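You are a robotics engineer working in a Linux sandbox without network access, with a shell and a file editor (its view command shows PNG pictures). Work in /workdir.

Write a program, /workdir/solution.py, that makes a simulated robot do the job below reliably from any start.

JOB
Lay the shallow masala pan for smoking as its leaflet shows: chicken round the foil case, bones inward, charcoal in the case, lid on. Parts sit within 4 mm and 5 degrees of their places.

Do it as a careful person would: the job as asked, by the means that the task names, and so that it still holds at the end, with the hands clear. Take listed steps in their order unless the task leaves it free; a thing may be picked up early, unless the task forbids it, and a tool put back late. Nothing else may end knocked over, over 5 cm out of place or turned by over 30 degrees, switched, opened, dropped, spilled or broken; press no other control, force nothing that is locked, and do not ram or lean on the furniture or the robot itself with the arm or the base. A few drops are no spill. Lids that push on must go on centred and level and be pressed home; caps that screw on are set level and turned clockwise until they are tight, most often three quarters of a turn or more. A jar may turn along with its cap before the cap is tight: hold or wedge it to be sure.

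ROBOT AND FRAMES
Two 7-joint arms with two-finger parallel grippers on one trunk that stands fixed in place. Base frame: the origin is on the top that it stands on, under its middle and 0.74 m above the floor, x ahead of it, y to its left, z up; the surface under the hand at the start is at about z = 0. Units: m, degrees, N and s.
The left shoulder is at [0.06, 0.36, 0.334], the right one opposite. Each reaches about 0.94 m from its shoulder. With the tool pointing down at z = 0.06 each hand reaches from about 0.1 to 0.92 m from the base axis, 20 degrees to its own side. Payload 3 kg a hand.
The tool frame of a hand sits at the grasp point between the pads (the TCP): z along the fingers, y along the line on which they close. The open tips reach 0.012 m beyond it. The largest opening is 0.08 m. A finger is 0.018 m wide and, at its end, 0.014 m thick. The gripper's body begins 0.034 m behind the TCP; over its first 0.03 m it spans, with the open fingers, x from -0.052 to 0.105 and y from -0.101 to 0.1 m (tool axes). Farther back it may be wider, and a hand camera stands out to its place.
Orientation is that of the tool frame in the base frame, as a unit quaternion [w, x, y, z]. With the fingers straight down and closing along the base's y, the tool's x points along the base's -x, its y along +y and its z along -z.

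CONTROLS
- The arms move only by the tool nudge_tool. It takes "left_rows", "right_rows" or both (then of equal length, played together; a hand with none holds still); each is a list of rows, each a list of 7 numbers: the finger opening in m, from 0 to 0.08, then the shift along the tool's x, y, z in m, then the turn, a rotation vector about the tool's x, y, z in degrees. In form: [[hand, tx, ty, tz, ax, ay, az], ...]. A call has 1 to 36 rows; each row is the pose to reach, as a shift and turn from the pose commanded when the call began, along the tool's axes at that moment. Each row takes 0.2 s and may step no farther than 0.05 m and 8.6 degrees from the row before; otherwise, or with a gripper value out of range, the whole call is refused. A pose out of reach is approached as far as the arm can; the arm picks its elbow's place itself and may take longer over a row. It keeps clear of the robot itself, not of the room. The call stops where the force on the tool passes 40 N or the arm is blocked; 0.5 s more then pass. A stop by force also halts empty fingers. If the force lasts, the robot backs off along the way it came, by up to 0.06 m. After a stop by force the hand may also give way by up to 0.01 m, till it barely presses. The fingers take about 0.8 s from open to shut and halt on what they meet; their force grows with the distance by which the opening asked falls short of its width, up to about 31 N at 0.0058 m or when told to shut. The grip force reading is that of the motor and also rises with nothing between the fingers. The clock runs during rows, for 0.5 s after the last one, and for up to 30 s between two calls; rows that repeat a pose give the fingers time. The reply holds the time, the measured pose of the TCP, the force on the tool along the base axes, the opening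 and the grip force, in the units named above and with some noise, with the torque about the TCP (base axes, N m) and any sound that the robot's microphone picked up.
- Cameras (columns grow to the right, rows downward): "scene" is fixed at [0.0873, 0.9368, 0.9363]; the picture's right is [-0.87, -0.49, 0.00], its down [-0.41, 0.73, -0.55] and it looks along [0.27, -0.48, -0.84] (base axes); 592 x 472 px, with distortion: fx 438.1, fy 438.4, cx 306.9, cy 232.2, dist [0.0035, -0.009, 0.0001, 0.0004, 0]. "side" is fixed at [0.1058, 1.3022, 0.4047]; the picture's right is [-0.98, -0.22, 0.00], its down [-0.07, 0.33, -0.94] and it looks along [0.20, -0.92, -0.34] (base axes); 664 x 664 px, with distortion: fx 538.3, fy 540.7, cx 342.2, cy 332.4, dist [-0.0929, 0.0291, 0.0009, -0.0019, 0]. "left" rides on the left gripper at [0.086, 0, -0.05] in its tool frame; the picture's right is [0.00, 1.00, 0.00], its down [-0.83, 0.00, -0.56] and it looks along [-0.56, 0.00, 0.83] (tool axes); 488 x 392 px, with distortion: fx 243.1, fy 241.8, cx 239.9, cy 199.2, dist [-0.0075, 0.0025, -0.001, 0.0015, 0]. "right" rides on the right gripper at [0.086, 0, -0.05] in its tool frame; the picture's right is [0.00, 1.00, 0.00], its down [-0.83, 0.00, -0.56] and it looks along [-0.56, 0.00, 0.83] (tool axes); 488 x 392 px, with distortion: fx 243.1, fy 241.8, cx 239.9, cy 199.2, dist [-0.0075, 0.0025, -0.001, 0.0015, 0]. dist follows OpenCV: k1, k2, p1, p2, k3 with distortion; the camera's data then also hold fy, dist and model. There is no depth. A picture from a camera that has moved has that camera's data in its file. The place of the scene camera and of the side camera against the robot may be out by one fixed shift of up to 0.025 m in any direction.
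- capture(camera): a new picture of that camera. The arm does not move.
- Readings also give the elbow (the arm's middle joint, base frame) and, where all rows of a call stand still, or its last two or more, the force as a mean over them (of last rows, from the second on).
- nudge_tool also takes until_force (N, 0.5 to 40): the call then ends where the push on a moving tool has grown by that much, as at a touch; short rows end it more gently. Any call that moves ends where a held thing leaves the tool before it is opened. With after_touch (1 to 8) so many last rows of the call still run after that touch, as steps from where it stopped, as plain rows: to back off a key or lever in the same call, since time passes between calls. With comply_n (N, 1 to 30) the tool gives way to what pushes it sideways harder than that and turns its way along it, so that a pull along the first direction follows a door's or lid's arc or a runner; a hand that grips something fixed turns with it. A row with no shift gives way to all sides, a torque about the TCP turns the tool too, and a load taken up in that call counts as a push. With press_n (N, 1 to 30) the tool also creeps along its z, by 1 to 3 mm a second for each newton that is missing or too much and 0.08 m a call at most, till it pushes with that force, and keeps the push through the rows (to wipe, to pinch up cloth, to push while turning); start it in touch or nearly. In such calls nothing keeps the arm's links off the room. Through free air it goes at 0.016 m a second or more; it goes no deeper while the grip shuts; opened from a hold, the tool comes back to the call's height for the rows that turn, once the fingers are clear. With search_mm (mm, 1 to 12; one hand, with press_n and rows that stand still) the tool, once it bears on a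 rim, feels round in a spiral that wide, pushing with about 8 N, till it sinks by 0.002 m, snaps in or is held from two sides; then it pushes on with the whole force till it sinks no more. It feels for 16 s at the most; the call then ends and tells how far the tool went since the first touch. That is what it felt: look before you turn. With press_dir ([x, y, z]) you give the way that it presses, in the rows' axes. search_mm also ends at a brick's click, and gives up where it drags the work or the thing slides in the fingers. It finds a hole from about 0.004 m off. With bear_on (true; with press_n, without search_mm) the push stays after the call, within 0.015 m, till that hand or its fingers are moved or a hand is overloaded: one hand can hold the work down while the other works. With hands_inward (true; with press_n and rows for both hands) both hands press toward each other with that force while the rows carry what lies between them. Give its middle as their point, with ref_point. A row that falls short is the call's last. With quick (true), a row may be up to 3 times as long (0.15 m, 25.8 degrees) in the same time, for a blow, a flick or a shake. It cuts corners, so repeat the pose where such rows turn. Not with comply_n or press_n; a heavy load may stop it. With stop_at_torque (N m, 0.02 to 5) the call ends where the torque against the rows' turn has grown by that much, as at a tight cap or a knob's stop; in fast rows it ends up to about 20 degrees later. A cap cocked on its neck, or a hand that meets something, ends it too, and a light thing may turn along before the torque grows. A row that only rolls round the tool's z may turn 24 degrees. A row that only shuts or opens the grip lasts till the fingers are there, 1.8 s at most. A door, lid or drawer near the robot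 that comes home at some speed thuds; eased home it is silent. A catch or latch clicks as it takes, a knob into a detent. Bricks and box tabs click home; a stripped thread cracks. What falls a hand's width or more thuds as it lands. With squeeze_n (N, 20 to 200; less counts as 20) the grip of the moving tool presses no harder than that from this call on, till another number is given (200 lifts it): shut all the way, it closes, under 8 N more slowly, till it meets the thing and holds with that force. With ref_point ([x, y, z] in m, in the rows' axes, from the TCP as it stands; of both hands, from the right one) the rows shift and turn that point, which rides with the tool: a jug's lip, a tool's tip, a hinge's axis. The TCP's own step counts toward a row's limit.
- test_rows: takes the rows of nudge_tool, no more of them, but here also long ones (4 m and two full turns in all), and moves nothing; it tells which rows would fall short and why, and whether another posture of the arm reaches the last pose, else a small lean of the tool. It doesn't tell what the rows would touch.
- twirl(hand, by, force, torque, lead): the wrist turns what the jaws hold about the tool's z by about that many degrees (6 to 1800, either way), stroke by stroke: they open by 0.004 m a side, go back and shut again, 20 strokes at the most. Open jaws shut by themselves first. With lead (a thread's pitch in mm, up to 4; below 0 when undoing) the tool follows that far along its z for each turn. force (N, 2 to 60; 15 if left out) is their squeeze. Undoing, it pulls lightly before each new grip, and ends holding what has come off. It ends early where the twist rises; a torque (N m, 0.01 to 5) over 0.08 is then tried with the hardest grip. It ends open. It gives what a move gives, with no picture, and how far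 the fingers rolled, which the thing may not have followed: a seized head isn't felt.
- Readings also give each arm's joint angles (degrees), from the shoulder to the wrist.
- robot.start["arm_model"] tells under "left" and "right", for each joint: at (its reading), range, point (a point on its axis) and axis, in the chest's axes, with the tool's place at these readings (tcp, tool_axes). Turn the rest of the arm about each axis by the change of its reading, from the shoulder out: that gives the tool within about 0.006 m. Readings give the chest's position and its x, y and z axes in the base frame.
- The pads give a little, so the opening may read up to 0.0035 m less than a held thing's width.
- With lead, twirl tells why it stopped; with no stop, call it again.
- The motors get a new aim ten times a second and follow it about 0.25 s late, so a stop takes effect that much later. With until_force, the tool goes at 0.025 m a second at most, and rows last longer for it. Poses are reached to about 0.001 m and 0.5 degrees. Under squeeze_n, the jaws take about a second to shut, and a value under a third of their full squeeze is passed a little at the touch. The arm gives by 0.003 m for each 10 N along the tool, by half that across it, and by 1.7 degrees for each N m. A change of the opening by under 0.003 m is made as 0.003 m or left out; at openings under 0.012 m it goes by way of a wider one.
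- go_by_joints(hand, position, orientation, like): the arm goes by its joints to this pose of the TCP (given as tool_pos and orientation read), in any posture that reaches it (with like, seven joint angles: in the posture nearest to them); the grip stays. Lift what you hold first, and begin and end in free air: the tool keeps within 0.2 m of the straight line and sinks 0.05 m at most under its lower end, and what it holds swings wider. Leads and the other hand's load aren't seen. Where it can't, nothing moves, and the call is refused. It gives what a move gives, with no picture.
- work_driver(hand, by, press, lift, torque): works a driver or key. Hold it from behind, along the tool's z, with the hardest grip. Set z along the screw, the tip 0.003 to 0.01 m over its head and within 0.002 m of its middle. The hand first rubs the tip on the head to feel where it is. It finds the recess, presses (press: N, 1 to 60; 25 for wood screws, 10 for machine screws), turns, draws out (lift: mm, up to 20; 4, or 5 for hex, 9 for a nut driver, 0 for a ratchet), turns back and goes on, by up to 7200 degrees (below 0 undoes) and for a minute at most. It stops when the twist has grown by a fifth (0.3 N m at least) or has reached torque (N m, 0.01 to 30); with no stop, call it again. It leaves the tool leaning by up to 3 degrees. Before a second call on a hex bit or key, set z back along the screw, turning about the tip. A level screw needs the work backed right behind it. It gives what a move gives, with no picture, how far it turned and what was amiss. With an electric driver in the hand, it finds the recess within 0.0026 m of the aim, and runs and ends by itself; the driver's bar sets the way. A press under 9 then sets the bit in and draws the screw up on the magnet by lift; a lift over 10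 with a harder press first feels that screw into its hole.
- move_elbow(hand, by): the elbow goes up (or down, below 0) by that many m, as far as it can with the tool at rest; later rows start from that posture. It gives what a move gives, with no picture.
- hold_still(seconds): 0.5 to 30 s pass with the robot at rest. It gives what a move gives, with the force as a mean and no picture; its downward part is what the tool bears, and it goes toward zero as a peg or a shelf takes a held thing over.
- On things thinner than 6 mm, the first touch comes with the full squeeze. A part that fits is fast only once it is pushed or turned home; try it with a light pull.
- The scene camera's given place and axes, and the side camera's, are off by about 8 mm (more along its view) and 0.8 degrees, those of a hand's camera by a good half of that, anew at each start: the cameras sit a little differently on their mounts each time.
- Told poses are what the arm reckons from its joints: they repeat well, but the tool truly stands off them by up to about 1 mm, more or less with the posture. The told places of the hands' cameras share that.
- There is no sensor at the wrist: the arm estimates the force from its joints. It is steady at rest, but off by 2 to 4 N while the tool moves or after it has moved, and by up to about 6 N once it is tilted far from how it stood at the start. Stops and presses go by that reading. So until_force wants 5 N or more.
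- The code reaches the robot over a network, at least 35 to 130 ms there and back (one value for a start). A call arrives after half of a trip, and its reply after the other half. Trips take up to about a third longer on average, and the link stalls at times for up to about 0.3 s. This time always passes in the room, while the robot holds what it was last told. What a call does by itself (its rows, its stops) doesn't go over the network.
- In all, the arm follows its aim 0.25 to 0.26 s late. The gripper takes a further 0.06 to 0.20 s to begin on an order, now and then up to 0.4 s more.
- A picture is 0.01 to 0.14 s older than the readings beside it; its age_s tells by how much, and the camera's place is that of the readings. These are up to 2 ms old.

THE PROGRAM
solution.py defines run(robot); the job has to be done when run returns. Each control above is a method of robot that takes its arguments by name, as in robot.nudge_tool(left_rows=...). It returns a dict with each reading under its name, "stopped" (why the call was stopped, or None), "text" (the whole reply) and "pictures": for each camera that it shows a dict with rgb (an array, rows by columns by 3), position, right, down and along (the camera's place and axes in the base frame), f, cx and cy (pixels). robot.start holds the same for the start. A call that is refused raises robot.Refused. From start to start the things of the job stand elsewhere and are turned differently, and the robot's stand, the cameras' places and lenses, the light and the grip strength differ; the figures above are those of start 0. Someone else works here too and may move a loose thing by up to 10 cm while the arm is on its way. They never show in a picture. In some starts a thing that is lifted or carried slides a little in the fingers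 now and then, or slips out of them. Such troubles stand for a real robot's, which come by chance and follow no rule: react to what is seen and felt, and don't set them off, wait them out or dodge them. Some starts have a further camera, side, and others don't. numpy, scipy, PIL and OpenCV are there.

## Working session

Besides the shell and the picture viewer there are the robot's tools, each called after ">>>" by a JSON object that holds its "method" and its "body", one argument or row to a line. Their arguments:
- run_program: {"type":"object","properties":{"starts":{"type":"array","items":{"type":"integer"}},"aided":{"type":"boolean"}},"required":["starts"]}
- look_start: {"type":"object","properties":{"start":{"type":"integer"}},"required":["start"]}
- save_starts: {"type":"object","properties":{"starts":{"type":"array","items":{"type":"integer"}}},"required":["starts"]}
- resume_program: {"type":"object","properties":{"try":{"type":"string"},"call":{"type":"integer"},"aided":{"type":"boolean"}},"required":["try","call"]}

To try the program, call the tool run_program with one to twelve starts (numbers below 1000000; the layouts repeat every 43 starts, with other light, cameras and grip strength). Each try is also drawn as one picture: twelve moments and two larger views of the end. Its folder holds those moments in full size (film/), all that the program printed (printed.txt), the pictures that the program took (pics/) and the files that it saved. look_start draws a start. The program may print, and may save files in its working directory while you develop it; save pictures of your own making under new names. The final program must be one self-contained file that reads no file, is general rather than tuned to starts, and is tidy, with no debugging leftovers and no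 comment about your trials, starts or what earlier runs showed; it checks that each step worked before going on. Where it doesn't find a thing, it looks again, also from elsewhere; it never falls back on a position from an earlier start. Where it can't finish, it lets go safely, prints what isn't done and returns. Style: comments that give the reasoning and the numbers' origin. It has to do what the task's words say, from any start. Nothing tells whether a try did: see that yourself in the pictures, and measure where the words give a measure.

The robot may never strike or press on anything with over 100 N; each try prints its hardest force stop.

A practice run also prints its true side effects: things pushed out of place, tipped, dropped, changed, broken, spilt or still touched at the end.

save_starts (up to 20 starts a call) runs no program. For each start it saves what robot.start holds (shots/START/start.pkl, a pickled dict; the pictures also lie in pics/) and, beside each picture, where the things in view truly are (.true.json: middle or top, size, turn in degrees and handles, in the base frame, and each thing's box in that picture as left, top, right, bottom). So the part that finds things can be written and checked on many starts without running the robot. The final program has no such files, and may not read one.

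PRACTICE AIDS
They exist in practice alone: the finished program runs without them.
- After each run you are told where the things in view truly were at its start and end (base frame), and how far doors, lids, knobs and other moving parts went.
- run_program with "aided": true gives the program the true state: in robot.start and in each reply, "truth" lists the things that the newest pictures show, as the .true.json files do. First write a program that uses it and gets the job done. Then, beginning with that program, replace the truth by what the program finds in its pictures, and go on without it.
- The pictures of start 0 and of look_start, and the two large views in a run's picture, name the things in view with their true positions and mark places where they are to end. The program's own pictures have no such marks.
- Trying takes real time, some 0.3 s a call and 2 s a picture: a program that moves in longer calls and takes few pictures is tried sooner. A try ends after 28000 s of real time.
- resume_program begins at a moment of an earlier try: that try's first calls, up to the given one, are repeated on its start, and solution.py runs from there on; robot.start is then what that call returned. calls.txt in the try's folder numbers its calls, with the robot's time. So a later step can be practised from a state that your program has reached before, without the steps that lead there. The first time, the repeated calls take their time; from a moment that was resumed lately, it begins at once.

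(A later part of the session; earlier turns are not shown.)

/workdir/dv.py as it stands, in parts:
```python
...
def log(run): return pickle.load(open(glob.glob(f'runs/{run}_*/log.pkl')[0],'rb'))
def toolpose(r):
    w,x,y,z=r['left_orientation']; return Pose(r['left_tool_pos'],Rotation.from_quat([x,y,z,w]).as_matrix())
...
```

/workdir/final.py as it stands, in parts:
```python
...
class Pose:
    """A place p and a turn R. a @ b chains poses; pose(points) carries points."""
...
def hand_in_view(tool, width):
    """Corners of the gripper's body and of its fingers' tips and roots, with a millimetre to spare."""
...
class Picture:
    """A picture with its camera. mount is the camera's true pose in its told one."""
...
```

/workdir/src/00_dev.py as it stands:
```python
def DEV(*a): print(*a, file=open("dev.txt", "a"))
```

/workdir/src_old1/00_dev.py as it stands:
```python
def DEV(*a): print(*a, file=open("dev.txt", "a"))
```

```bash
cd /workdir; cat > dl.sh <<'EOF'
#!/bin/bash
# dl.sh RUN : high-level log
grep -hvE '^[0-9]+ [0-9]+s +(nudge|go_by|picture)' runs/$1*/dev.txt | sed 's/np.float64//g' | cut -c1-${2:-190}
EOF
chmod +x dl.sh; ./dl.sh 027 | head -50; grep -n "STOPPED" runs/027*/dev.txt | cut -c1-220 | head; ls runs/027*/pics | head -20
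```

```text
19 26s  FIND pan
24 35s   confirm pan True [2.33, 1.26] [0.2974 0.4686 0.    ] yaw -1.3 tilt 0 ERR -2.6 4.6 yaw -0.3 (true z 0.0380 tilt 0)
41 53s  FIND lid
46 65s   confirm lid True [1.81, 1.81] [0.2481 0.154  0.    ] yaw 0.0 tilt 0 ERR -0.9 0.0 yaw 0.0 (true z 0.0290 tilt 0)
46 65s  FIND foil case
53 72s   confirm foil case True [1.42, 1.34] [0.5543 0.3536 0.    ] yaw 0.0 tilt 0 ERR -1.7 -0.4 yaw 0.0 (true z 0.0150 tilt 0)
53 72s  FIND charcoal
66 90s   confirm charcoal False [0.27, 0.19] [0.6613 0.008  0.0121] yaw -32.7 tilt 92 ERR 2.3 -221.0 yaw 176.3 (true z 0.0120 tilt 92)
84 115s   confirm charcoal False [0.74, 0.6] [0.4748 0.4843 0.0201] yaw 173.4 tilt 92 ERR -184.2 255.3 yaw 22.4 (true z 0.0120 tilt 92)
88 119s   confirm charcoal False [0.25, 0.18] [0.3019 0.5904 0.0201] yaw -99.5 tilt 92 ERR -357.1 361.4 yaw 109.5 (true z 0.0120 tilt 92)
95 128s   confirm charcoal True [0.95, 0.96] [0.6567 0.2284 0.0121] yaw 151.6 tilt 92 ERR -2.3 -0.6 yaw 0.6 (true z 0.0120 tilt 92)
95 128s  FIND tray
99 145s   confirm tray True [1.31, 1.32] [0.3561 0.7355 0.    ] yaw -4.1 tilt 0 ERR 1.1 4.5 yaw 89.9 (true z 0.0060 tilt 0)
99 145s   spot drumstick [0.2637 0.8053 0.0195] yaw -8.4 tilt 0 ERR 0.7 -1.7 yaw -0.4 (true z 0.0190 tilt 0)
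99 145s   spot drumstick [0.2583 0.7382 0.0195] yaw -8.6 tilt 0 ERR -0.7 -0.8 yaw -0.6 (true z 0.0190 tilt 0)
99 145s   spot drumstick [0.3552 0.7312 0.0195] yaw -4.1 tilt 0 ERR -0.8 -0.8 yaw -0.1 (true z 0.0190 tilt 0)
99 145s   spot drumstick [0.3601 0.7986 0.0195] yaw -3.5 tilt 0 ERR -0.9 -1.4 yaw 0.5 (true z 0.0190 tilt 0)
99 145s   spot drumstick [0.4524 0.7241 0.0195] yaw 0.3 tilt 0 ERR -1.6 -0.9 yaw 0.3 (true z 0.0190 tilt 0)
99 145s   spot drumstick [0.4577 0.7919 0.0195] yaw 0.3 tilt 0 ERR -1.3 -1.1 yaw 0.3 (true z 0.0190 tilt 0)
99 145s   spot chunk [0.2531 0.6709 0.0201] yaw -8.0 tilt 0 ERR 0.1 -0.1 yaw 0.0 (true z 0.0200 tilt 0)
99 145s   spot chunk [0.3505 0.6638 0.0201] yaw -3.9 tilt 0 ERR -0.5 -0.2 yaw 0.1 (true z 0.0200 tilt 0)
99 145s   spot chunk [0.4481 0.6565 0.0201] yaw 0.0 tilt 0 ERR -0.9 -0.5 yaw 0.0 (true z 0.0200 tilt 0)
99 145s SURVEYED mount [-4.3 -0.2 -1.2] [-0.31 -0.09 -0.24] pan [0.2988 0.4643 0.    ] yaw -0.9 tilt 0 ERR -1.2 0.3 yaw 0.1 (true z 0.0380 tilt 0) leaflets [array([ 0.53, -0.38,  0.  ]), arr
99 145s LAY foil case
99 145s  TAKE foil case [0.554 0.354 0.   ] yaw -135 lean 0 width 0.062 cost 5
105 156s   see foil case [1.41] [0.5551 0.353  0.    ] yaw 0.0 tilt 0 ERR -0.9 -1.0 yaw 0.0 (true z 0.0150 tilt 0)
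107 158s   see foil case [1.17] [0.5549 0.3524 0.    ] yaw 0.0 tilt 0 ERR -1.1 -1.6 yaw 0.0 (true z 0.0150 tilt 0)
111 162s   see foil case [0.77] [0.5543 0.3517 0.    ] yaw 0.0 tilt 0 ERR -1.7 -2.3 yaw 0.0 (true z 0.0150 tilt 0)
112 164s  SET foil case pan [0.    0.    0.008] 0
119 171s   check pan True 0.98 [-1.3 -0.2  0. ] [0.2988 0.4643 0.    ] yaw -0.9 tilt 0 ERR -1.2 0.3 yaw 0.1 (true z 0.0380 tilt 0)
126 178s   see foil case [1.06] [0.3003 0.4662 0.008 ] yaw -0.9 tilt 0 ERR -0.7 -0.8 yaw 0.0 (true z 0.0230 tilt 0)
126 178s  LAID foil case seen [1.5 2.  0. ] [0. 0. 0.] TRUE [ 0.9  3.  15. ] yaw 0 tilt 0
126 178s  TAKE foil case [0.3   0.466 0.008] yaw -91 lean -20 width 0.062 cost 65
132 184s   see foil case [1.13] [0.301  0.4663 0.008 ] yaw -0.9 tilt 0 ERR -0.0 -0.7 yaw 0.0 (true z 0.0230 tilt 0)
134 185s   see foil case [0.91] [0.3013 0.4659 0.008 ] yaw -0.9 tilt 0 ERR 0.3 -1.1 yaw 0.0 (true z 0.0230 tilt 0)
136 188s   !! take the hand was held up match 0.91
136 188s   !! advance the hand was held up match 0.91
137 190s  FIND foil case
137 190s  FIND pan
144 198s   confirm pan True [2.32, 1.26] [0.2987 0.4637 0.    ] yaw -1.2 tilt 0 ERR -1.3 -0.3 yaw -0.2 (true z 0.0380 tilt 0)
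150 202s   confirm foil case True [1.49, 1.54] [0.2991 0.4668 0.008 ] yaw 0.0 tilt 0 ERR -1.9 -0.2 yaw 0.0 (true z 0.0230 tilt 0)
150 202s  TAKE foil case [0.299 0.467 0.008] yaw 0 lean -20 width 0.062 cost 51
159 212s   see foil case [1.19] [0.3014 0.468  0.008 ] yaw 0.0 tilt 0 ERR 0.4 1.0 yaw 0.0 (true z 0.0230 tilt 0)
161 213s   see foil case [0.9] [0.3022 0.4682 0.008 ] yaw 0.0 tilt 0 ERR 1.2 1.2 yaw 0.0 (true z 0.0230 tilt 0)
163 216s   !! take the hand was held up match 0.90
163 216s   !! advance the hand was held up match 0.90
164 217s  FIND foil case
164 217s  FIND pan
171 226s   confirm pan True [2.31, 1.32] [0.299  0.4639 0.    ] yaw -1.2 tilt 0 ERR -1.0 -0.1 yaw -0.2 (true z 0.0380 tilt 0)
177 230s   confirm foil case True [1.46, 1.52] [0.2995 0.4671 0.008 ] yaw 0.0 tilt 0 ERR -2.5 0.1 yaw 0.0 (true z 0.0230 tilt 0)
168:136 188s       nudge [0.3011, 0.4659, 0.0507] [42, 26, -39, 152, 158, -9, -64] [0.7, 0.6, 0.2] 0.0762 STOPPED stopped in row 6 (left hand): the force on the tool passed its limit at 40 N (the readings are from after 
202:163 216s       nudge [0.302, 0.468, 0.0548] [64, -49, -102, 160, -72, 65, -150] [-1.3, 0.0, 0.9] 0.0762 STOPPED stopped in row 6 (left hand): the force on the tool changed by as much as was asked; the commanded pose 
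236:190 244s       nudge [0.3032, 0.4681, 0.0545] [64, -48, -103, 160, -71, 63, -150] [-0.5, 0.8, 1.0] 0.0762 STOPPED stopped in row 6 (left hand): the force on the tool changed by as much as was asked; the commanded pos
270:217 272s       nudge [0.3026, 0.4691, 0.0544] [63, -50, -102, 160, -72, 65, -150] [-1.5, -1.2, 0.4] 0.0762 STOPPED stopped in row 6 (left hand): the force on the tool passed its limit at 40 N (the readings are from a
304:244 300s       nudge [0.3044, 0.468, 0.0539] [64, -48, -103, 160, -71, 63, -151] [0.0, -0.1, 0.1] 0.0762 STOPPED stopped in row 6 (left hand): the force on the tool changed by as much as was asked; the commanded pose
338:271 327s       nudge [0.3036, 0.4682, 0.0548] [64, -50, -102, 160, -72, 65, -150] [-1.1, 0.2, 1.5] 0.0762 STOPPED stopped in row 6 (left hand): the force on the tool passed its limit at 40 N (the readings are from af
372:298 355s       nudge [0.3049, 0.4688, 0.0555] [65, -45, -103, 160, -69, 61, -152] [-1.7, -0.2, 0.9] 0.0762 STOPPED stopped in row 5 (left hand): the force on the tool changed by as much as was asked; the commanded po
406:325 383s       nudge [0.3052, 0.4683, 0.0551] [64, -50, -102, 160, -72, 65, -150] [-0.6, 0.6, 0.6] 0.0762 STOPPED stopped in row 6 (left hand): the force on the tool changed by as much as was asked; the commanded pos
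440:352 410s       nudge [0.3056, 0.4684, 0.0552] [63, -50, -102, 160, -72, 66, -150] [0.0, 0.8, -0.3] 0.0762 STOPPED stopped in row 6 (left hand): the force on the tool passed its limit at 40 N (the readings are from af
000_left.json
000_left.png
000_right.json
000_right.png
000_scene.json
000_scene.png
000_side.json
000_side.png
012_left.json
012_left.png
016_left.json
016_left.png
023_left.json
023_left.png
029_left.json
029_left.png
033_left.json
033_left.png
039_left.json
039_left.png
```

```bash
cd /workdir; cat >> dv.py <<'EOF'
def rlog(run):
    """{call: (tag, reply)} of a harness run, with the pictures loaded on demand"""
    d=glob.glob(f'runs/{run}*/log.pkl')[0]; out={}
    for tag,r in pickle.load(open(d,'rb')): r['dir']=d[:-7]; r['tag']=tag; out[r['call']]=r
    return out
def rpic(r,mount=None):
    import os
    fs=sorted(f for f in glob.glob(r['dir']+'pics/*_left.png') if not os.path.basename(f).startswith('000'))
    data=dict(r['pictures']['left'])
    for f in fs:
        if np.allclose(json.load(open(f[:-3]+'json'))['position'],data['position'],atol=1e-4) and abs(int(os.path.basename(f).split('_')[0])-r['call'])<=max(3,0.25*r['call']):
            if data['rgb'] is None or abs(int(os.path.basename(f).split('_')[0])-r['call'])<bd: data['rgb']=cv2.imread(f)[...,::-1]; bd=abs(int(os.path.basename(f).split('_')[0])-r['call'])
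    return Picture(data,mount or Pose(*r['mount']),hand_in_view(toolpose(r),r['left_grip_width']))
EOF
grep picture runs/027*/dev.txt | head -24; ls runs/027*/pics | grep left.png | head -24 | tr '\n' ' '; tail -3 runs/027*/calls.txt; tail -2 runs/027*/dev.txt
```

```text
10 15s    picture 1 survey/overviews
13 17s    picture 2 survey/overviews
19 26s    picture 3 survey/overviews
24 35s    picture 4 survey/find
27 37s    picture 5 survey
32 42s    picture 6 survey
41 53s    picture 7 survey
46 65s    picture 8 survey/find
50 70s    picture 9 survey/find
53 72s    picture 10 survey/find/confirm
59 79s    picture 11 survey/find
66 90s    picture 12 survey/find/confirm
74 101s    picture 13 survey/find
80 109s    picture 14 survey/find
84 115s    picture 15 survey/find/confirm
88 119s    picture 16 survey/find/confirm
92 124s    picture 17 survey/find
95 128s    picture 18 survey/find/confirm
99 145s    picture 19 survey/find
105 156s    picture 20 take
107 158s    picture 21 take
111 162s    picture 22 take
119 171s    picture 23 set_down
124 177s    picture 24 set_down
000_left.png 012_left.png 016_left.png 023_left.png 029_left.png 033_left.png 039_left.png 050_left.png 056_left.png 061_left.png 064_left.png 072_left.png 081_left.png 091_left.png 098_left.png 103_left.png 108_left.png 112_left.png 116_left.png 121_left.png 128_left.png 130_left.png 135_left.png 144_left.png 364 422.7 s go_by_joints
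365 423.4 s nudge_tool
366 423.5 s capture
366 423s   !! lay the foil case is not in its place match 1.55
366 423s END real 287 cpu 53
```

```bash
cd /workdir && ls && ls src && wc -l src/* && cat build.sh && cat dl.sh
```

```text
__pycache__
a1.py
a2.py
a3.py
a4.py
a5.py
a6.py
a7.py
a8.py
a9.py
aik.py
build.sh
c1.py
c2.py
c3.py
c4.py
c5.py
c5.txt
c6.py
c7.py
c8.py
c9.py
coalmatch.py
d1.py
d10.py
d2.py
d3.py
d4.py
d5.py
d6.py
d7.py
d8.py
d9.py
dl.sh
dump.py
dv.py
e1.py
e10.py
e11.py
e12.py
e2.py
e3.py
e4.py
e5.py
e6.py
e7.py
e8.py
e9.py
exp.sh
fake.py
final.py
hull.py
hull2.py
hull3.py
leaf1.npy
lib.py
models.pkl
models2.pkl
mont.py
mounts026.pkl
pics
reach.py
rect.py
runs
shapefit.py
shapefit2.py
shapes.pkl
shots
show.py
solution.py
src
src_old1
start0
t1.py
t2.py
t3.py
t4.py
t5.py
truth.py
v
z1.py
00_dev.py
10_base.py
20_motion.py
30_picture.py
31_shapes.py
32_spotting.py
40_things.py
41_eyes.py
42_cook.py
dev_help.py
dev_run.py
    1 src/00_dev.py
  119 src/10_base.py
  326 src/20_motion.py
  151 src/30_picture.py
   89 src/31_shapes.py
   64 src/32_spotting.py
  177 src/40_things.py
  201 src/41_eyes.py
  255 src/42_cook.py
   32 src/dev_help.py
   77 src/dev_run.py
 1492 total
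#!/bin/bash
# build.sh [final]
cd /workdir; cat src/10_base.py src/20_motion.py src/3*.py src/4*.py > final.py
if [ "$1" = final ]; then cp final.py solution.py; else cat final.py src/dev_run.py $1 > solution.py; fi
python3 -m py_compile solution.py; python3 -m pyflakes final.py 2>/dev/null; wc -l solution.py
#!/bin/bash
# dl.sh RUN : high-level log
grep -hvE '^[0-9]+ [0-9]+s +(nudge|go_by|picture)' runs/$1*/dev.txt | sed 's/np.float64//g' | cut -c1-${2:-190}
```

```bash
cd /workdir && cat src/00* src/10_base* src/20_motion*
```

```text
def DEV(*a): print(*a, file=open("dev.txt", "a"))
from collections import namedtuple
from copy import copy
from functools import cached_property

import cv2
import numpy as np
from scipy import ndimage
from scipy.optimize import least_squares
from scipy.spatial.distance import cdist
from scipy.spatial.transform import Rotation


class Failed(Exception):
    """A step that could not be done."""


class Setback(Failed):
    """A step that went amiss, and that a new look and a new try may mend."""


# ---------------------------------------------------------------- geometry

def rot_z(degrees):
    """Turn(s) about z; an array of angles gives an array of matrices."""
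    a = np.radians(degrees)
    c, s, o = np.cos(a), np.sin(a), np.zeros_like(a)
    return np.moveaxis(np.array([[c, -s, o], [s, c, o], [o, o, o + 1]]), (0, 1), (-2, -1))


def rot_y(degrees):
    a = np.radians(degrees)
    c, s, o = np.cos(a), np.sin(a), np.zeros_like(a)
    return np.moveaxis(np.array([[c, o, s], [o, o + 1, o], [-s, o, c]]), (0, 1), (-2, -1))


def rot_x(degrees):
    return rot_z(-90) @ rot_y(degrees) @ rot_z(90)


def rot_vec(radians):
    return cv2.Rodrigues(np.asarray(radians, float))[0]


class Pose:
    """A place p and a turn R. a @ b chains poses; pose(points) carries points."""

    def __init__(self, p=(0, 0, 0), R=np.eye(3)):
        self.p, self.R = np.array(p, float), np.array(R, float)

    def __matmul__(self, other):
        return Pose(self(other.p), self.R @ other.R)

    def __call__(self, points):
        return np.asarray(points) @ self.R.T + self.p

    def inv(self):
        return Pose(-self.R.T @ self.p, self.R.T)

    def shifted(self, by):
        return Pose(self.p + by, self.R)

    def at_height(self, z):
        return Pose([self.p[0], self.p[1], z], self.R)

    def nudged(self, step):
        """Shifted by step[:3] and turned about its own origin by step[3:] (outer axes)."""
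        return Pose(self.p + step[:3], rot_vec(step[3:]) @ self.R)

    def toward(self, other, count):
        """So many even steps along the straight way to another pose."""
        change = np.r_[other.p - self.p, Rotation.from_matrix(other.R @ self.R.T).as_rotvec()]
        return [self.nudged(change * (i + 1) / count) for i in range(count)]

    def gap(self, other):
        """Distance in m and angle in degrees to another pose."""
        angle = Rotation.from_matrix(self.R.T @ other.R).magnitude()
        return float(np.linalg.norm(self.p - other.p)), float(np.degrees(angle))

    @property
    def yaw(self):
        return heading(self.R[:, 0])


def heading(vector):
    return float(np.degrees(np.arctan2(vector[1], vector[0])))


def apart(a, b):
    """The level distance between two points."""
    return float(np.hypot(a[0] - b[0], a[1] - b[1]))


def flat(x, y, z, yaw=0.0):
    return Pose([x, y, z], rot_z(yaw))


def pointing_down(yaw, lean=0.0):
    """Tool axes with the fingers down and the hand's camera out toward the heading yaw.

    A positive lean tips the hand away from that heading, which lifts the camera.
    """
    return rot_z(yaw) @ rot_y(-lean) @ np.diag([1.0, -1.0, -1.0])


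def circle(radius, z, count):
    a = np.linspace(0, 2 * np.pi, count, endpoint=False)
    return np.c_[radius * np.cos(a), radius * np.sin(a), np.full(count, z)]


def segment_distance(points, a, b):
    """Distance of points (..., n, 3) from the segment(s) a-b (..., 3)."""
    a, b = np.asarray(a, float)[..., None, :], np.asarray(b, float)[..., None, :]
    t = ((points - a) * (b - a)).sum(-1) / ((b - a) ** 2).sum(-1)
    return np.linalg.norm(points - a - np.clip(t, 0, 1)[..., None] * (b - a), axis=-1)


def thinned(points, spacing):
    """One of the points for each cube of that size."""
    return points[np.unique(np.round(points / spacing), axis=0, return_index=True)[1]]


# ---------------------------------------------------------------- the arms

# The chain of start["arm_model"] with all joints at zero: axes alternate between z and y.
UPPER_ARM = np.array([0.0825, 0.0, 0.316])
FOREARM = np.array([-0.0825, 0.0, 0.384])
WRIST_TO_TCP = np.array([-0.088, 0.0, 0.207])
CAMERA_AT = np.array([0.086, 0.0, -0.05])
TIP_REACH, FINGER_HALF_WIDTH, FINGER_THICKNESS = 0.012, 0.009, 0.014
TRAVEL_FLOOR = 0.080    # the pan's rim, the tallest loose thing, is 0.075 high
TRAVEL_GAP = 0.012      # kept from everything on a way by joints
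MOST_ROWS = 36
NO_LOAD = np.zeros((0, 4))
WALL_X = 0.735          # where the top meets the wall behind it


def hand_balls(opening):
    """The hand as balls (x, y, z, radius) in the tool frame, from the gripper's given spans."""
    balls = []
    for side in (-1, 1):
        y = side * (opening / 2 + FINGER_THICKNESS / 2)
        balls += [(x, y, 0.005, 0.007) for x in (-0.003, 0.003)]
        balls += [(0, y + side * 0.002, -0.008, 0.010), (0, y + side * 0.007, -0.024, 0.012)]
    for y in np.linspace(-0.084, 0.084, 9):
        balls += [(0, y, -0.054, 0.020), (-0.011, y, -0.08, 0.020), (0.011, y, -0.08, 0.020)]
    balls += [(-0.036, 0, -0.066, 0.017), (-0.036, 0, -0.09, 0.017),      # cable plug
              (-0.047, 0, -0.051, 0.007),
              (0.086, 0, -0.054, 0.022), (0.055, 0, -0.075, 0.012),       # camera and its stalk
              (0, 0, -0.13, 0.046), (0, 0.065, -0.128, 0.032), (0, -0.03, -0.128, 0.03),
              (0, 0, -0.18, 0.05), (0, 0, -0.225, 0.052)]                 # flange and last joint
    return np.array(balls)


class Arm:
    """One arm: its kinematics, its ways through the room and the calls that move it."""

    def __init__(self, robot, side, room):
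        self.robot, self.side, self.room = robot, side, room
        model = robot.start["arm_model"][side]
        self.limits = np.array(model["range"], float)
        self.shoulder = np.array(robot.start["chest position"]) + model["point"][0]
        self.sense = np.sign(model["axis"][0][2])    # the left arm's z joints count backward
        self.load = NO_LOAD                          # balls round what the hand holds
        self.held_width = 0.0                        # how wide that was between the pads
        self.random = np.random.default_rng(0)
        self.reply = robot.start
        self.aim = self.pose                         # the commanded pose, from which rows count
        self.opening = min(self.width, 0.08)         # the commanded opening

    # -- readings

    @property
    def pose(self):
        w, x, y, z = self.reply[self.side + "_orientation"]
        return Pose(self.reply[self.side + "_tool_pos"], Rotation.from_quat([x, y, z, w]).as_matrix())

    @property
    def joints(self):
        return np.array(self.reply[self.side + "_joint angles"], float)

    @property
    def width(self):
        return float(self.reply[self.side + "_grip_width"])

    def note(self, reply):
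        """Take in a reply. The fingers keep squeezing, so they close up if the load is gone."""
        self.reply = reply
        if len(self.load) and self.width < self.held_width - 0.012:
            self.load, self.aim = NO_LOAD, self.pose
            raise Setback("it has slipped out of the fingers")

    # -- kinematics

    def frames(self, q):
        """TCP, tool axes, elbow and wrist for joint angles (n, 7)."""
        upper = rot_z(self.sense * q[:, 0]) @ rot_y(q[:, 1]) @ rot_z(self.sense * q[:, 2])
        fore = upper @ rot_y(q[:, 3])
        hand = fore @ rot_z(self.sense * q[:, 4]) @ rot_y(q[:, 5])
        elbow = self.shoulder + upper @ UPPER_ARM
        wrist = elbow + fore @ FOREARM
        return wrist + hand @ WRIST_TO_TCP, hand @ rot_z(self.sense * q[:, 6]), elbow, wrist

    def postures(self, pose):
        """All postures for a pose: four for each angle of the last joint, NaN where there is none."""
        q7 = np.arange(self.limits[6, 0] + 2, self.limits[6, 1], 3.0)
        hand = pose.R @ rot_z(-self.sense * q7)
        span = pose.p - hand @ WRIST_TO_TCP - self.shoulder
        a, b = np.linalg.norm(UPPER_ARM), np.linalg.norm(FOREARM)
        found = []
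        with np.errstate(invalid="ignore"):
            # The distance from shoulder to wrist fixes the elbow's bend; the same vector,
            # seen from the forearm and from the hand, then fixes the two wrist joints.
            q4 = np.degrees(np.arccos(((span ** 2).sum(1) - a * a - b * b) / (2 * a * b))
                            + np.arctan2(UPPER_ARM[0], UPPER_ARM[2]) - np.arctan2(FOREARM[0], FOREARM[2]))
            in_fore = rot_y(-q4) @ UPPER_ARM + FOREARM
            in_hand = np.einsum("nij,ni->nj", hand, span)
            for wrist_way in (1, -1):
                q6 = np.degrees(wrist_way * np.arccos(in_fore[:, 2] / np.hypot(in_hand[:, 0], in_hand[:, 2]))
                                - np.arctan2(in_hand[:, 0], in_hand[:, 2]))
                bent = np.einsum("nij,nj->ni", rot_y(q6), in_hand)
                q5 = np.degrees(np.arctan2(0, in_fore[:, 0]) - np.arctan2(bent[:, 1], bent[:, 0]))
                upper = hand @ rot_y(-q6) @ rot_z(-q5) @ rot_y(-q4)
                for way in (1, -1):
                    q1 = np.degrees(np.arctan2(way * upper[:, 1, 2], way * upper[:, 0, 2]))
                    q2 = way * np.degrees(np.arccos(upper[:, 2, 2]))
                    q3 = np.degrees(np.arctan2(way * upper[:, 2, 1], -way * upper[:, 2, 0]))
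                    found.append(np.c_[self.sense * q1, q2, self.sense * q3, q4, self.sense * q5, q6, q7])
        middle = self.limits.mean(1)
        return (np.vstack(found) - middle + 180) % 360 - 180 + middle

    def slack(self, q):
        """Degrees to the nearest joint limit."""
        return np.nan_to_num(np.minimum(q - self.limits[:, 0], self.limits[:, 1] - q).min(-1), nan=-1.0)

    # -- clearance

    def balls(self, q, hand):
        """Centres (n, m, 3) and radii of the hand's balls and of those round forearm and upper arm."""
        tcp, axes, elbow, wrist = self.frames(q)
        joint7 = tcp - axes[:, :, 2] * WRIST_TO_TCP[2]
        links = [(wrist + joint7) / 2] + [wrist + (elbow - wrist) * t for t in (0, 0.15, 0.3, 0.5, 0.75, 1)]
        links.append((elbow + self.shoulder) / 2)
        centres = np.concatenate([tcp[:, None] + np.einsum("nij,mj->nmi", axes, hand[:, :3]),
                                  np.stack(links, 1)], 1)
        # The wrist and the forearm's lower part bulge to one side, hence their larger balls.
        return centres, np.r_[hand[:, 3], 0.06, 0.085, 0.09, 0.075, 0.075, 0.08, 0.11, 0.08]

    def clearance(self, q, load=None, floor=TRAVEL_FLOOR):
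        """The least gap of each posture to the room, the other arm and this arm itself.

        The hand is to stay above the given floor, the links always above the loose things.
        """
        hand = np.vstack([self.load if load is None else load, hand_balls(0.08)])
        centres, radii = self.balls(q, hand)
        floors = np.where(np.arange(len(radii)) < len(hand), floor, TRAVEL_FLOOR)
        gaps = np.minimum(self.room.distance(centres), centres[..., 2] - floors) - radii
        other = self.room.arms["right" if self.side == "left" else "left"]
        theirs, their_radii = other.balls(other.joints[None], hand_balls(0.08))
        big = their_radii > 0.019
        between = cdist(centres.reshape(-1, 3), theirs[0, big]) - their_radii[big]
        gaps = np.minimum(gaps, between.min(1).reshape(gaps.shape) - radii - 0.02)
        gaps = np.minimum(gaps, segment_distance(centres, other.shoulder * [1, 1, 0], other.shoulder) - 0.13 - radii)

        # Against itself only the hand and the wrist count: the joint limits part the rest.
        outer, outer_radii = centres[:, :-6], radii[:-6]
        cross = rot_z(self.sense * q[:, 0]) @ np.array([0, 0.065, 0])
        foot = self.shoulder * [1, 1, 0.1]
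        _, _, elbow, wrist = self.frames(q)
        own = np.minimum.reduce([
            segment_distance(outer, self.shoulder * [1, 1, 0], self.shoulder) - 0.075,
            segment_distance(outer, foot - [0.01, 0, 0], foot - [0.08, 0, 0]) - 0.10,
            segment_distance(outer, self.shoulder - cross, self.shoulder + cross) - 0.07,
            segment_distance(outer, np.broadcast_to(self.shoulder, elbow.shape), elbow) - 0.07]) - outer_radii
        palm = len(hand) - 2
        folded = segment_distance(centres[:, :palm], elbow, wrist + (elbow - wrist) * 0.2) - 0.07 - radii[:palm]
        return np.minimum.reduce([gaps.min(1), own.min(1), folded.min(1)])

    # -- planning

    def options(self, stroke, load=None):
        """Postures at stroke[0] from which the arm can follow the stroke's poses, with their costs.

        Near its own column the arm has little slack, and no one posture reaches all of
        the pan; so each stroke gets the posture that keeps farthest from the limits.
        """
        poses = [stroke[0]]
        for a, b in zip(stroke, stroke[1:]):
            poses += a.toward(b, int(np.ceil(a.gap(b)[0] / 0.03 + 1e-6)))
        after = None
        for i, pose in reversed(list(enumerate(poses))):
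            q = self.postures(pose)
            q = q[self.slack(q) > 1.5]
            if len(q) and i == 0:
                q = q[self.clearance(q, load) > TRAVEL_GAP]
            elif len(q):
                q = q[self.clearance(q, NO_LOAD, floor=-1.0) > 0.002]
            # Slack beyond 15 degrees gains nothing; an elbow swung far to the side is awkward.
            cost = 12 * np.maximum(0, 15 - self.slack(q)) + 2 * np.maximum(0, np.abs(q[:, 1]) - 55)
            if after is not None:
                swing = np.abs(q[:, None] - after[0]).max(-1)
                onward = np.maximum(after[1], cost[:, None]) + np.where(swing < 22, swing ** 2 / 10, np.inf)
                cost = onward.min(1, initial=np.inf)
            after = q[np.isfinite(cost)], cost[np.isfinite(cost)]
        return after

    def effort(self, stroke, load=None):
        """How awkward a stroke is at best; infinite if the arm can't do it."""
        return self.options(stroke, load)[1].min(initial=np.inf)

    def way_is_free(self, a, b, gap):
        q = np.linspace(a, b, int(np.abs(b - a).max() / 2.5) + 2)
        if self.clearance(q[::4]).min() < gap or self.clearance(q).min() < gap:
            return False
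        # What is carried stays within 60 degrees of hanging straight down.
        return not len(self.load) or self.frames(q)[1][:, 2, 2].max() < -np.cos(np.radians(60))

    def plan(self, goal):
        """A free way in joint space: two random trees grown toward each other, then shortened."""
        start = self.joints
        gap = min(TRAVEL_GAP, self.clearance(np.array([start, goal])).min() - 0.002)
        way = [start, goal] if self.way_is_free(start, goal, gap) else None
        trees = [[[start]], [[goal]]]
        for turn in range(0 if way else 600):
            sample = start + (goal - start) * self.random.random() + self.random.normal(0, 12 + turn / 8, 7)
            sample = np.clip(sample, self.limits[:, 0] + 10, self.limits[:, 1] - 10)
            if self.clearance(sample[None])[0] < TRAVEL_GAP:
                continue
            joined = []
            for tree in trees:
                branch = min(tree, key=lambda b: np.abs(b[-1] - sample).sum())
                if self.way_is_free(branch[-1], sample, gap):
                    tree.append(branch + [sample])
                    joined.append(branch)
            if len(joined) == 2:
                way = joined[0] + [sample] + joined[1][::-1]
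                break
        i = 0
        while way and i + 2 < len(way):
            if self.way_is_free(way[i], way[i + 2], gap):
                del way[i + 1]
            else:
                i += 1
        return way

    # -- moving

    def travel(self, stroke):
        """Go by joints to stroke[0], in a posture from which the arm can follow the whole stroke."""
        distance, angle = self.aim.gap(stroke[0])
        if distance < 0.02 and angle < 15 and self.can_follow(stroke) and self.move(stroke[0]):
            return
        postures, cost = self.options(stroke)
        for _ in range(8):
            if not np.isfinite(cost).any():
                break
            goal = postures[np.argmin(cost + 0.35 * np.abs(postures - self.joints).sum(1))]
            alike = np.abs(postures - goal).max(1) < 30
            way = self.plan(goal)
            if way and not self.follow(way):
                cost[alike] += 40
                continue
            if way and self.move(stroke[0]) and (len(stroke) == 1 or self.can_follow(stroke[1:])):
                return
            cost[alike] = np.inf
        raise Setback("the %s arm finds no way to %s" % (self.side, stroke[-1].p.round(3)))

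    def follow(self, way):
        """Follow a way in joint space; False if the arm has left it.

        go_by_joints picks its own way on a long move, so it is led in short legs. Where it
        refuses a leg, rows take the hand along the same line and the arm places the elbow.
        """
        legs = [way[0]]
        for a, b in zip(way, way[1:]):
            legs += list(np.linspace(a, b, int(np.ceil(np.abs(b - a).max() / 35 + 1e-6)) + 1)[1:])
        for a, b in zip(legs, legs[1:]):
            if np.abs(self.joints - a).max() > 25:
                return False
            poses = [Pose(p, R) for p, R in zip(*self.frames(np.linspace(a, b, 4)[1:])[:2])]
            x, y, z, w = Rotation.from_matrix(poses[-1].R).as_quat().tolist()
            try:
                self.note(self.robot.go_by_joints(hand=self.side, position=poses[-1].p.tolist(),
                                                  orientation=[w, x, y, z], like=b.tolist()))
                self.aim = self.pose
            except self.robot.Refused:
                if not self.move(*poses):
                    return False
            if self.reply["stopped"]:
                return False
        return True

    def steps(self, poses, step):
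        """Even steps along straight lines from the commanded pose through the given ones."""
        steps = []
        for a, b in zip([self.aim, *poses], poses):
            distance, angle = a.gap(b)
            steps += a.toward(b, int(max(1, np.ceil(distance / step), np.ceil(angle / 7))))
        return steps

    def rows(self, steps):
        rows = [self.aim.inv() @ step for step in steps]
        return {self.side + "_rows": [[self.opening, *row.p.tolist(),
                                       *Rotation.from_matrix(row.R).as_rotvec(degrees=True).tolist()] for row in rows]}

    def can_follow(self, poses):
        reply = self.robot.test_rows(**self.rows(self.steps(poses, 0.03)[:MOST_ROWS]))
        return "every row is in reach" in reply["text"]

    def move(self, *poses, step=0.03, **limits):
        """Move in straight lines; False if the tool was stopped or fell short."""
        steps = self.steps(poses, step)
        for first in range(0, len(steps), MOST_ROWS):
            part = steps[first:first + MOST_ROWS]
            self.note(self.robot.nudge_tool(**self.rows(part), **limits))
            distance, angle = self.pose.gap(part[-1])
            if self.reply["stopped"] or distance > 0.003 or angle > 2:
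                self.aim = self.pose
                return False
            self.aim = part[-1]
        return True

    def set_grip(self, opening, **limits):
        self.opening = float(np.clip(opening, 0.0, 0.08))
        self.reply = self.robot.nudge_tool(**{self.side + "_rows": [[self.opening] + [0.0] * 6] * 2}, **limits)


class Room:
    """What the arms must keep clear of, beyond the top and the loose things on it."""

    def __init__(self, robot):
        self.arms = {side: Arm(robot, side, self) for side in ("left", "right")}
        self.leaflets = []

    def distance(self, points):
        x, z = points[..., 0], points[..., 2]
        # The switch stands 0.015 out of the wall, from 0.38 up.
        gaps = WALL_X - x - 0.015 * (z > 0.33)
        # The mast rises from a clamp between the arms and leans back.
        gaps = np.minimum(gaps, segment_distance(points, [0, 0, 0], [-0.15, 0, 1.0]) - 0.09)
        # A leaflet is a wedge: 0.42 wide, 0.265 high, its face leaning back by 30 degrees.
        # Until one has been seen, it may stand anywhere along the wall.
        for local in [leaflet.inv()(points) for leaflet in self.leaflets] or [points * [1, 0, 1] - [0.51, 0, 0]]:
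            outside = np.stack([0.5 * z - 0.866 * local[..., 0], np.abs(local[..., 1]) - 0.21, z - 0.265])
            gaps = np.minimum(gaps, np.linalg.norm(np.maximum(outside, 0), axis=0) + np.minimum(outside.max(0), 0))
        return gaps
```

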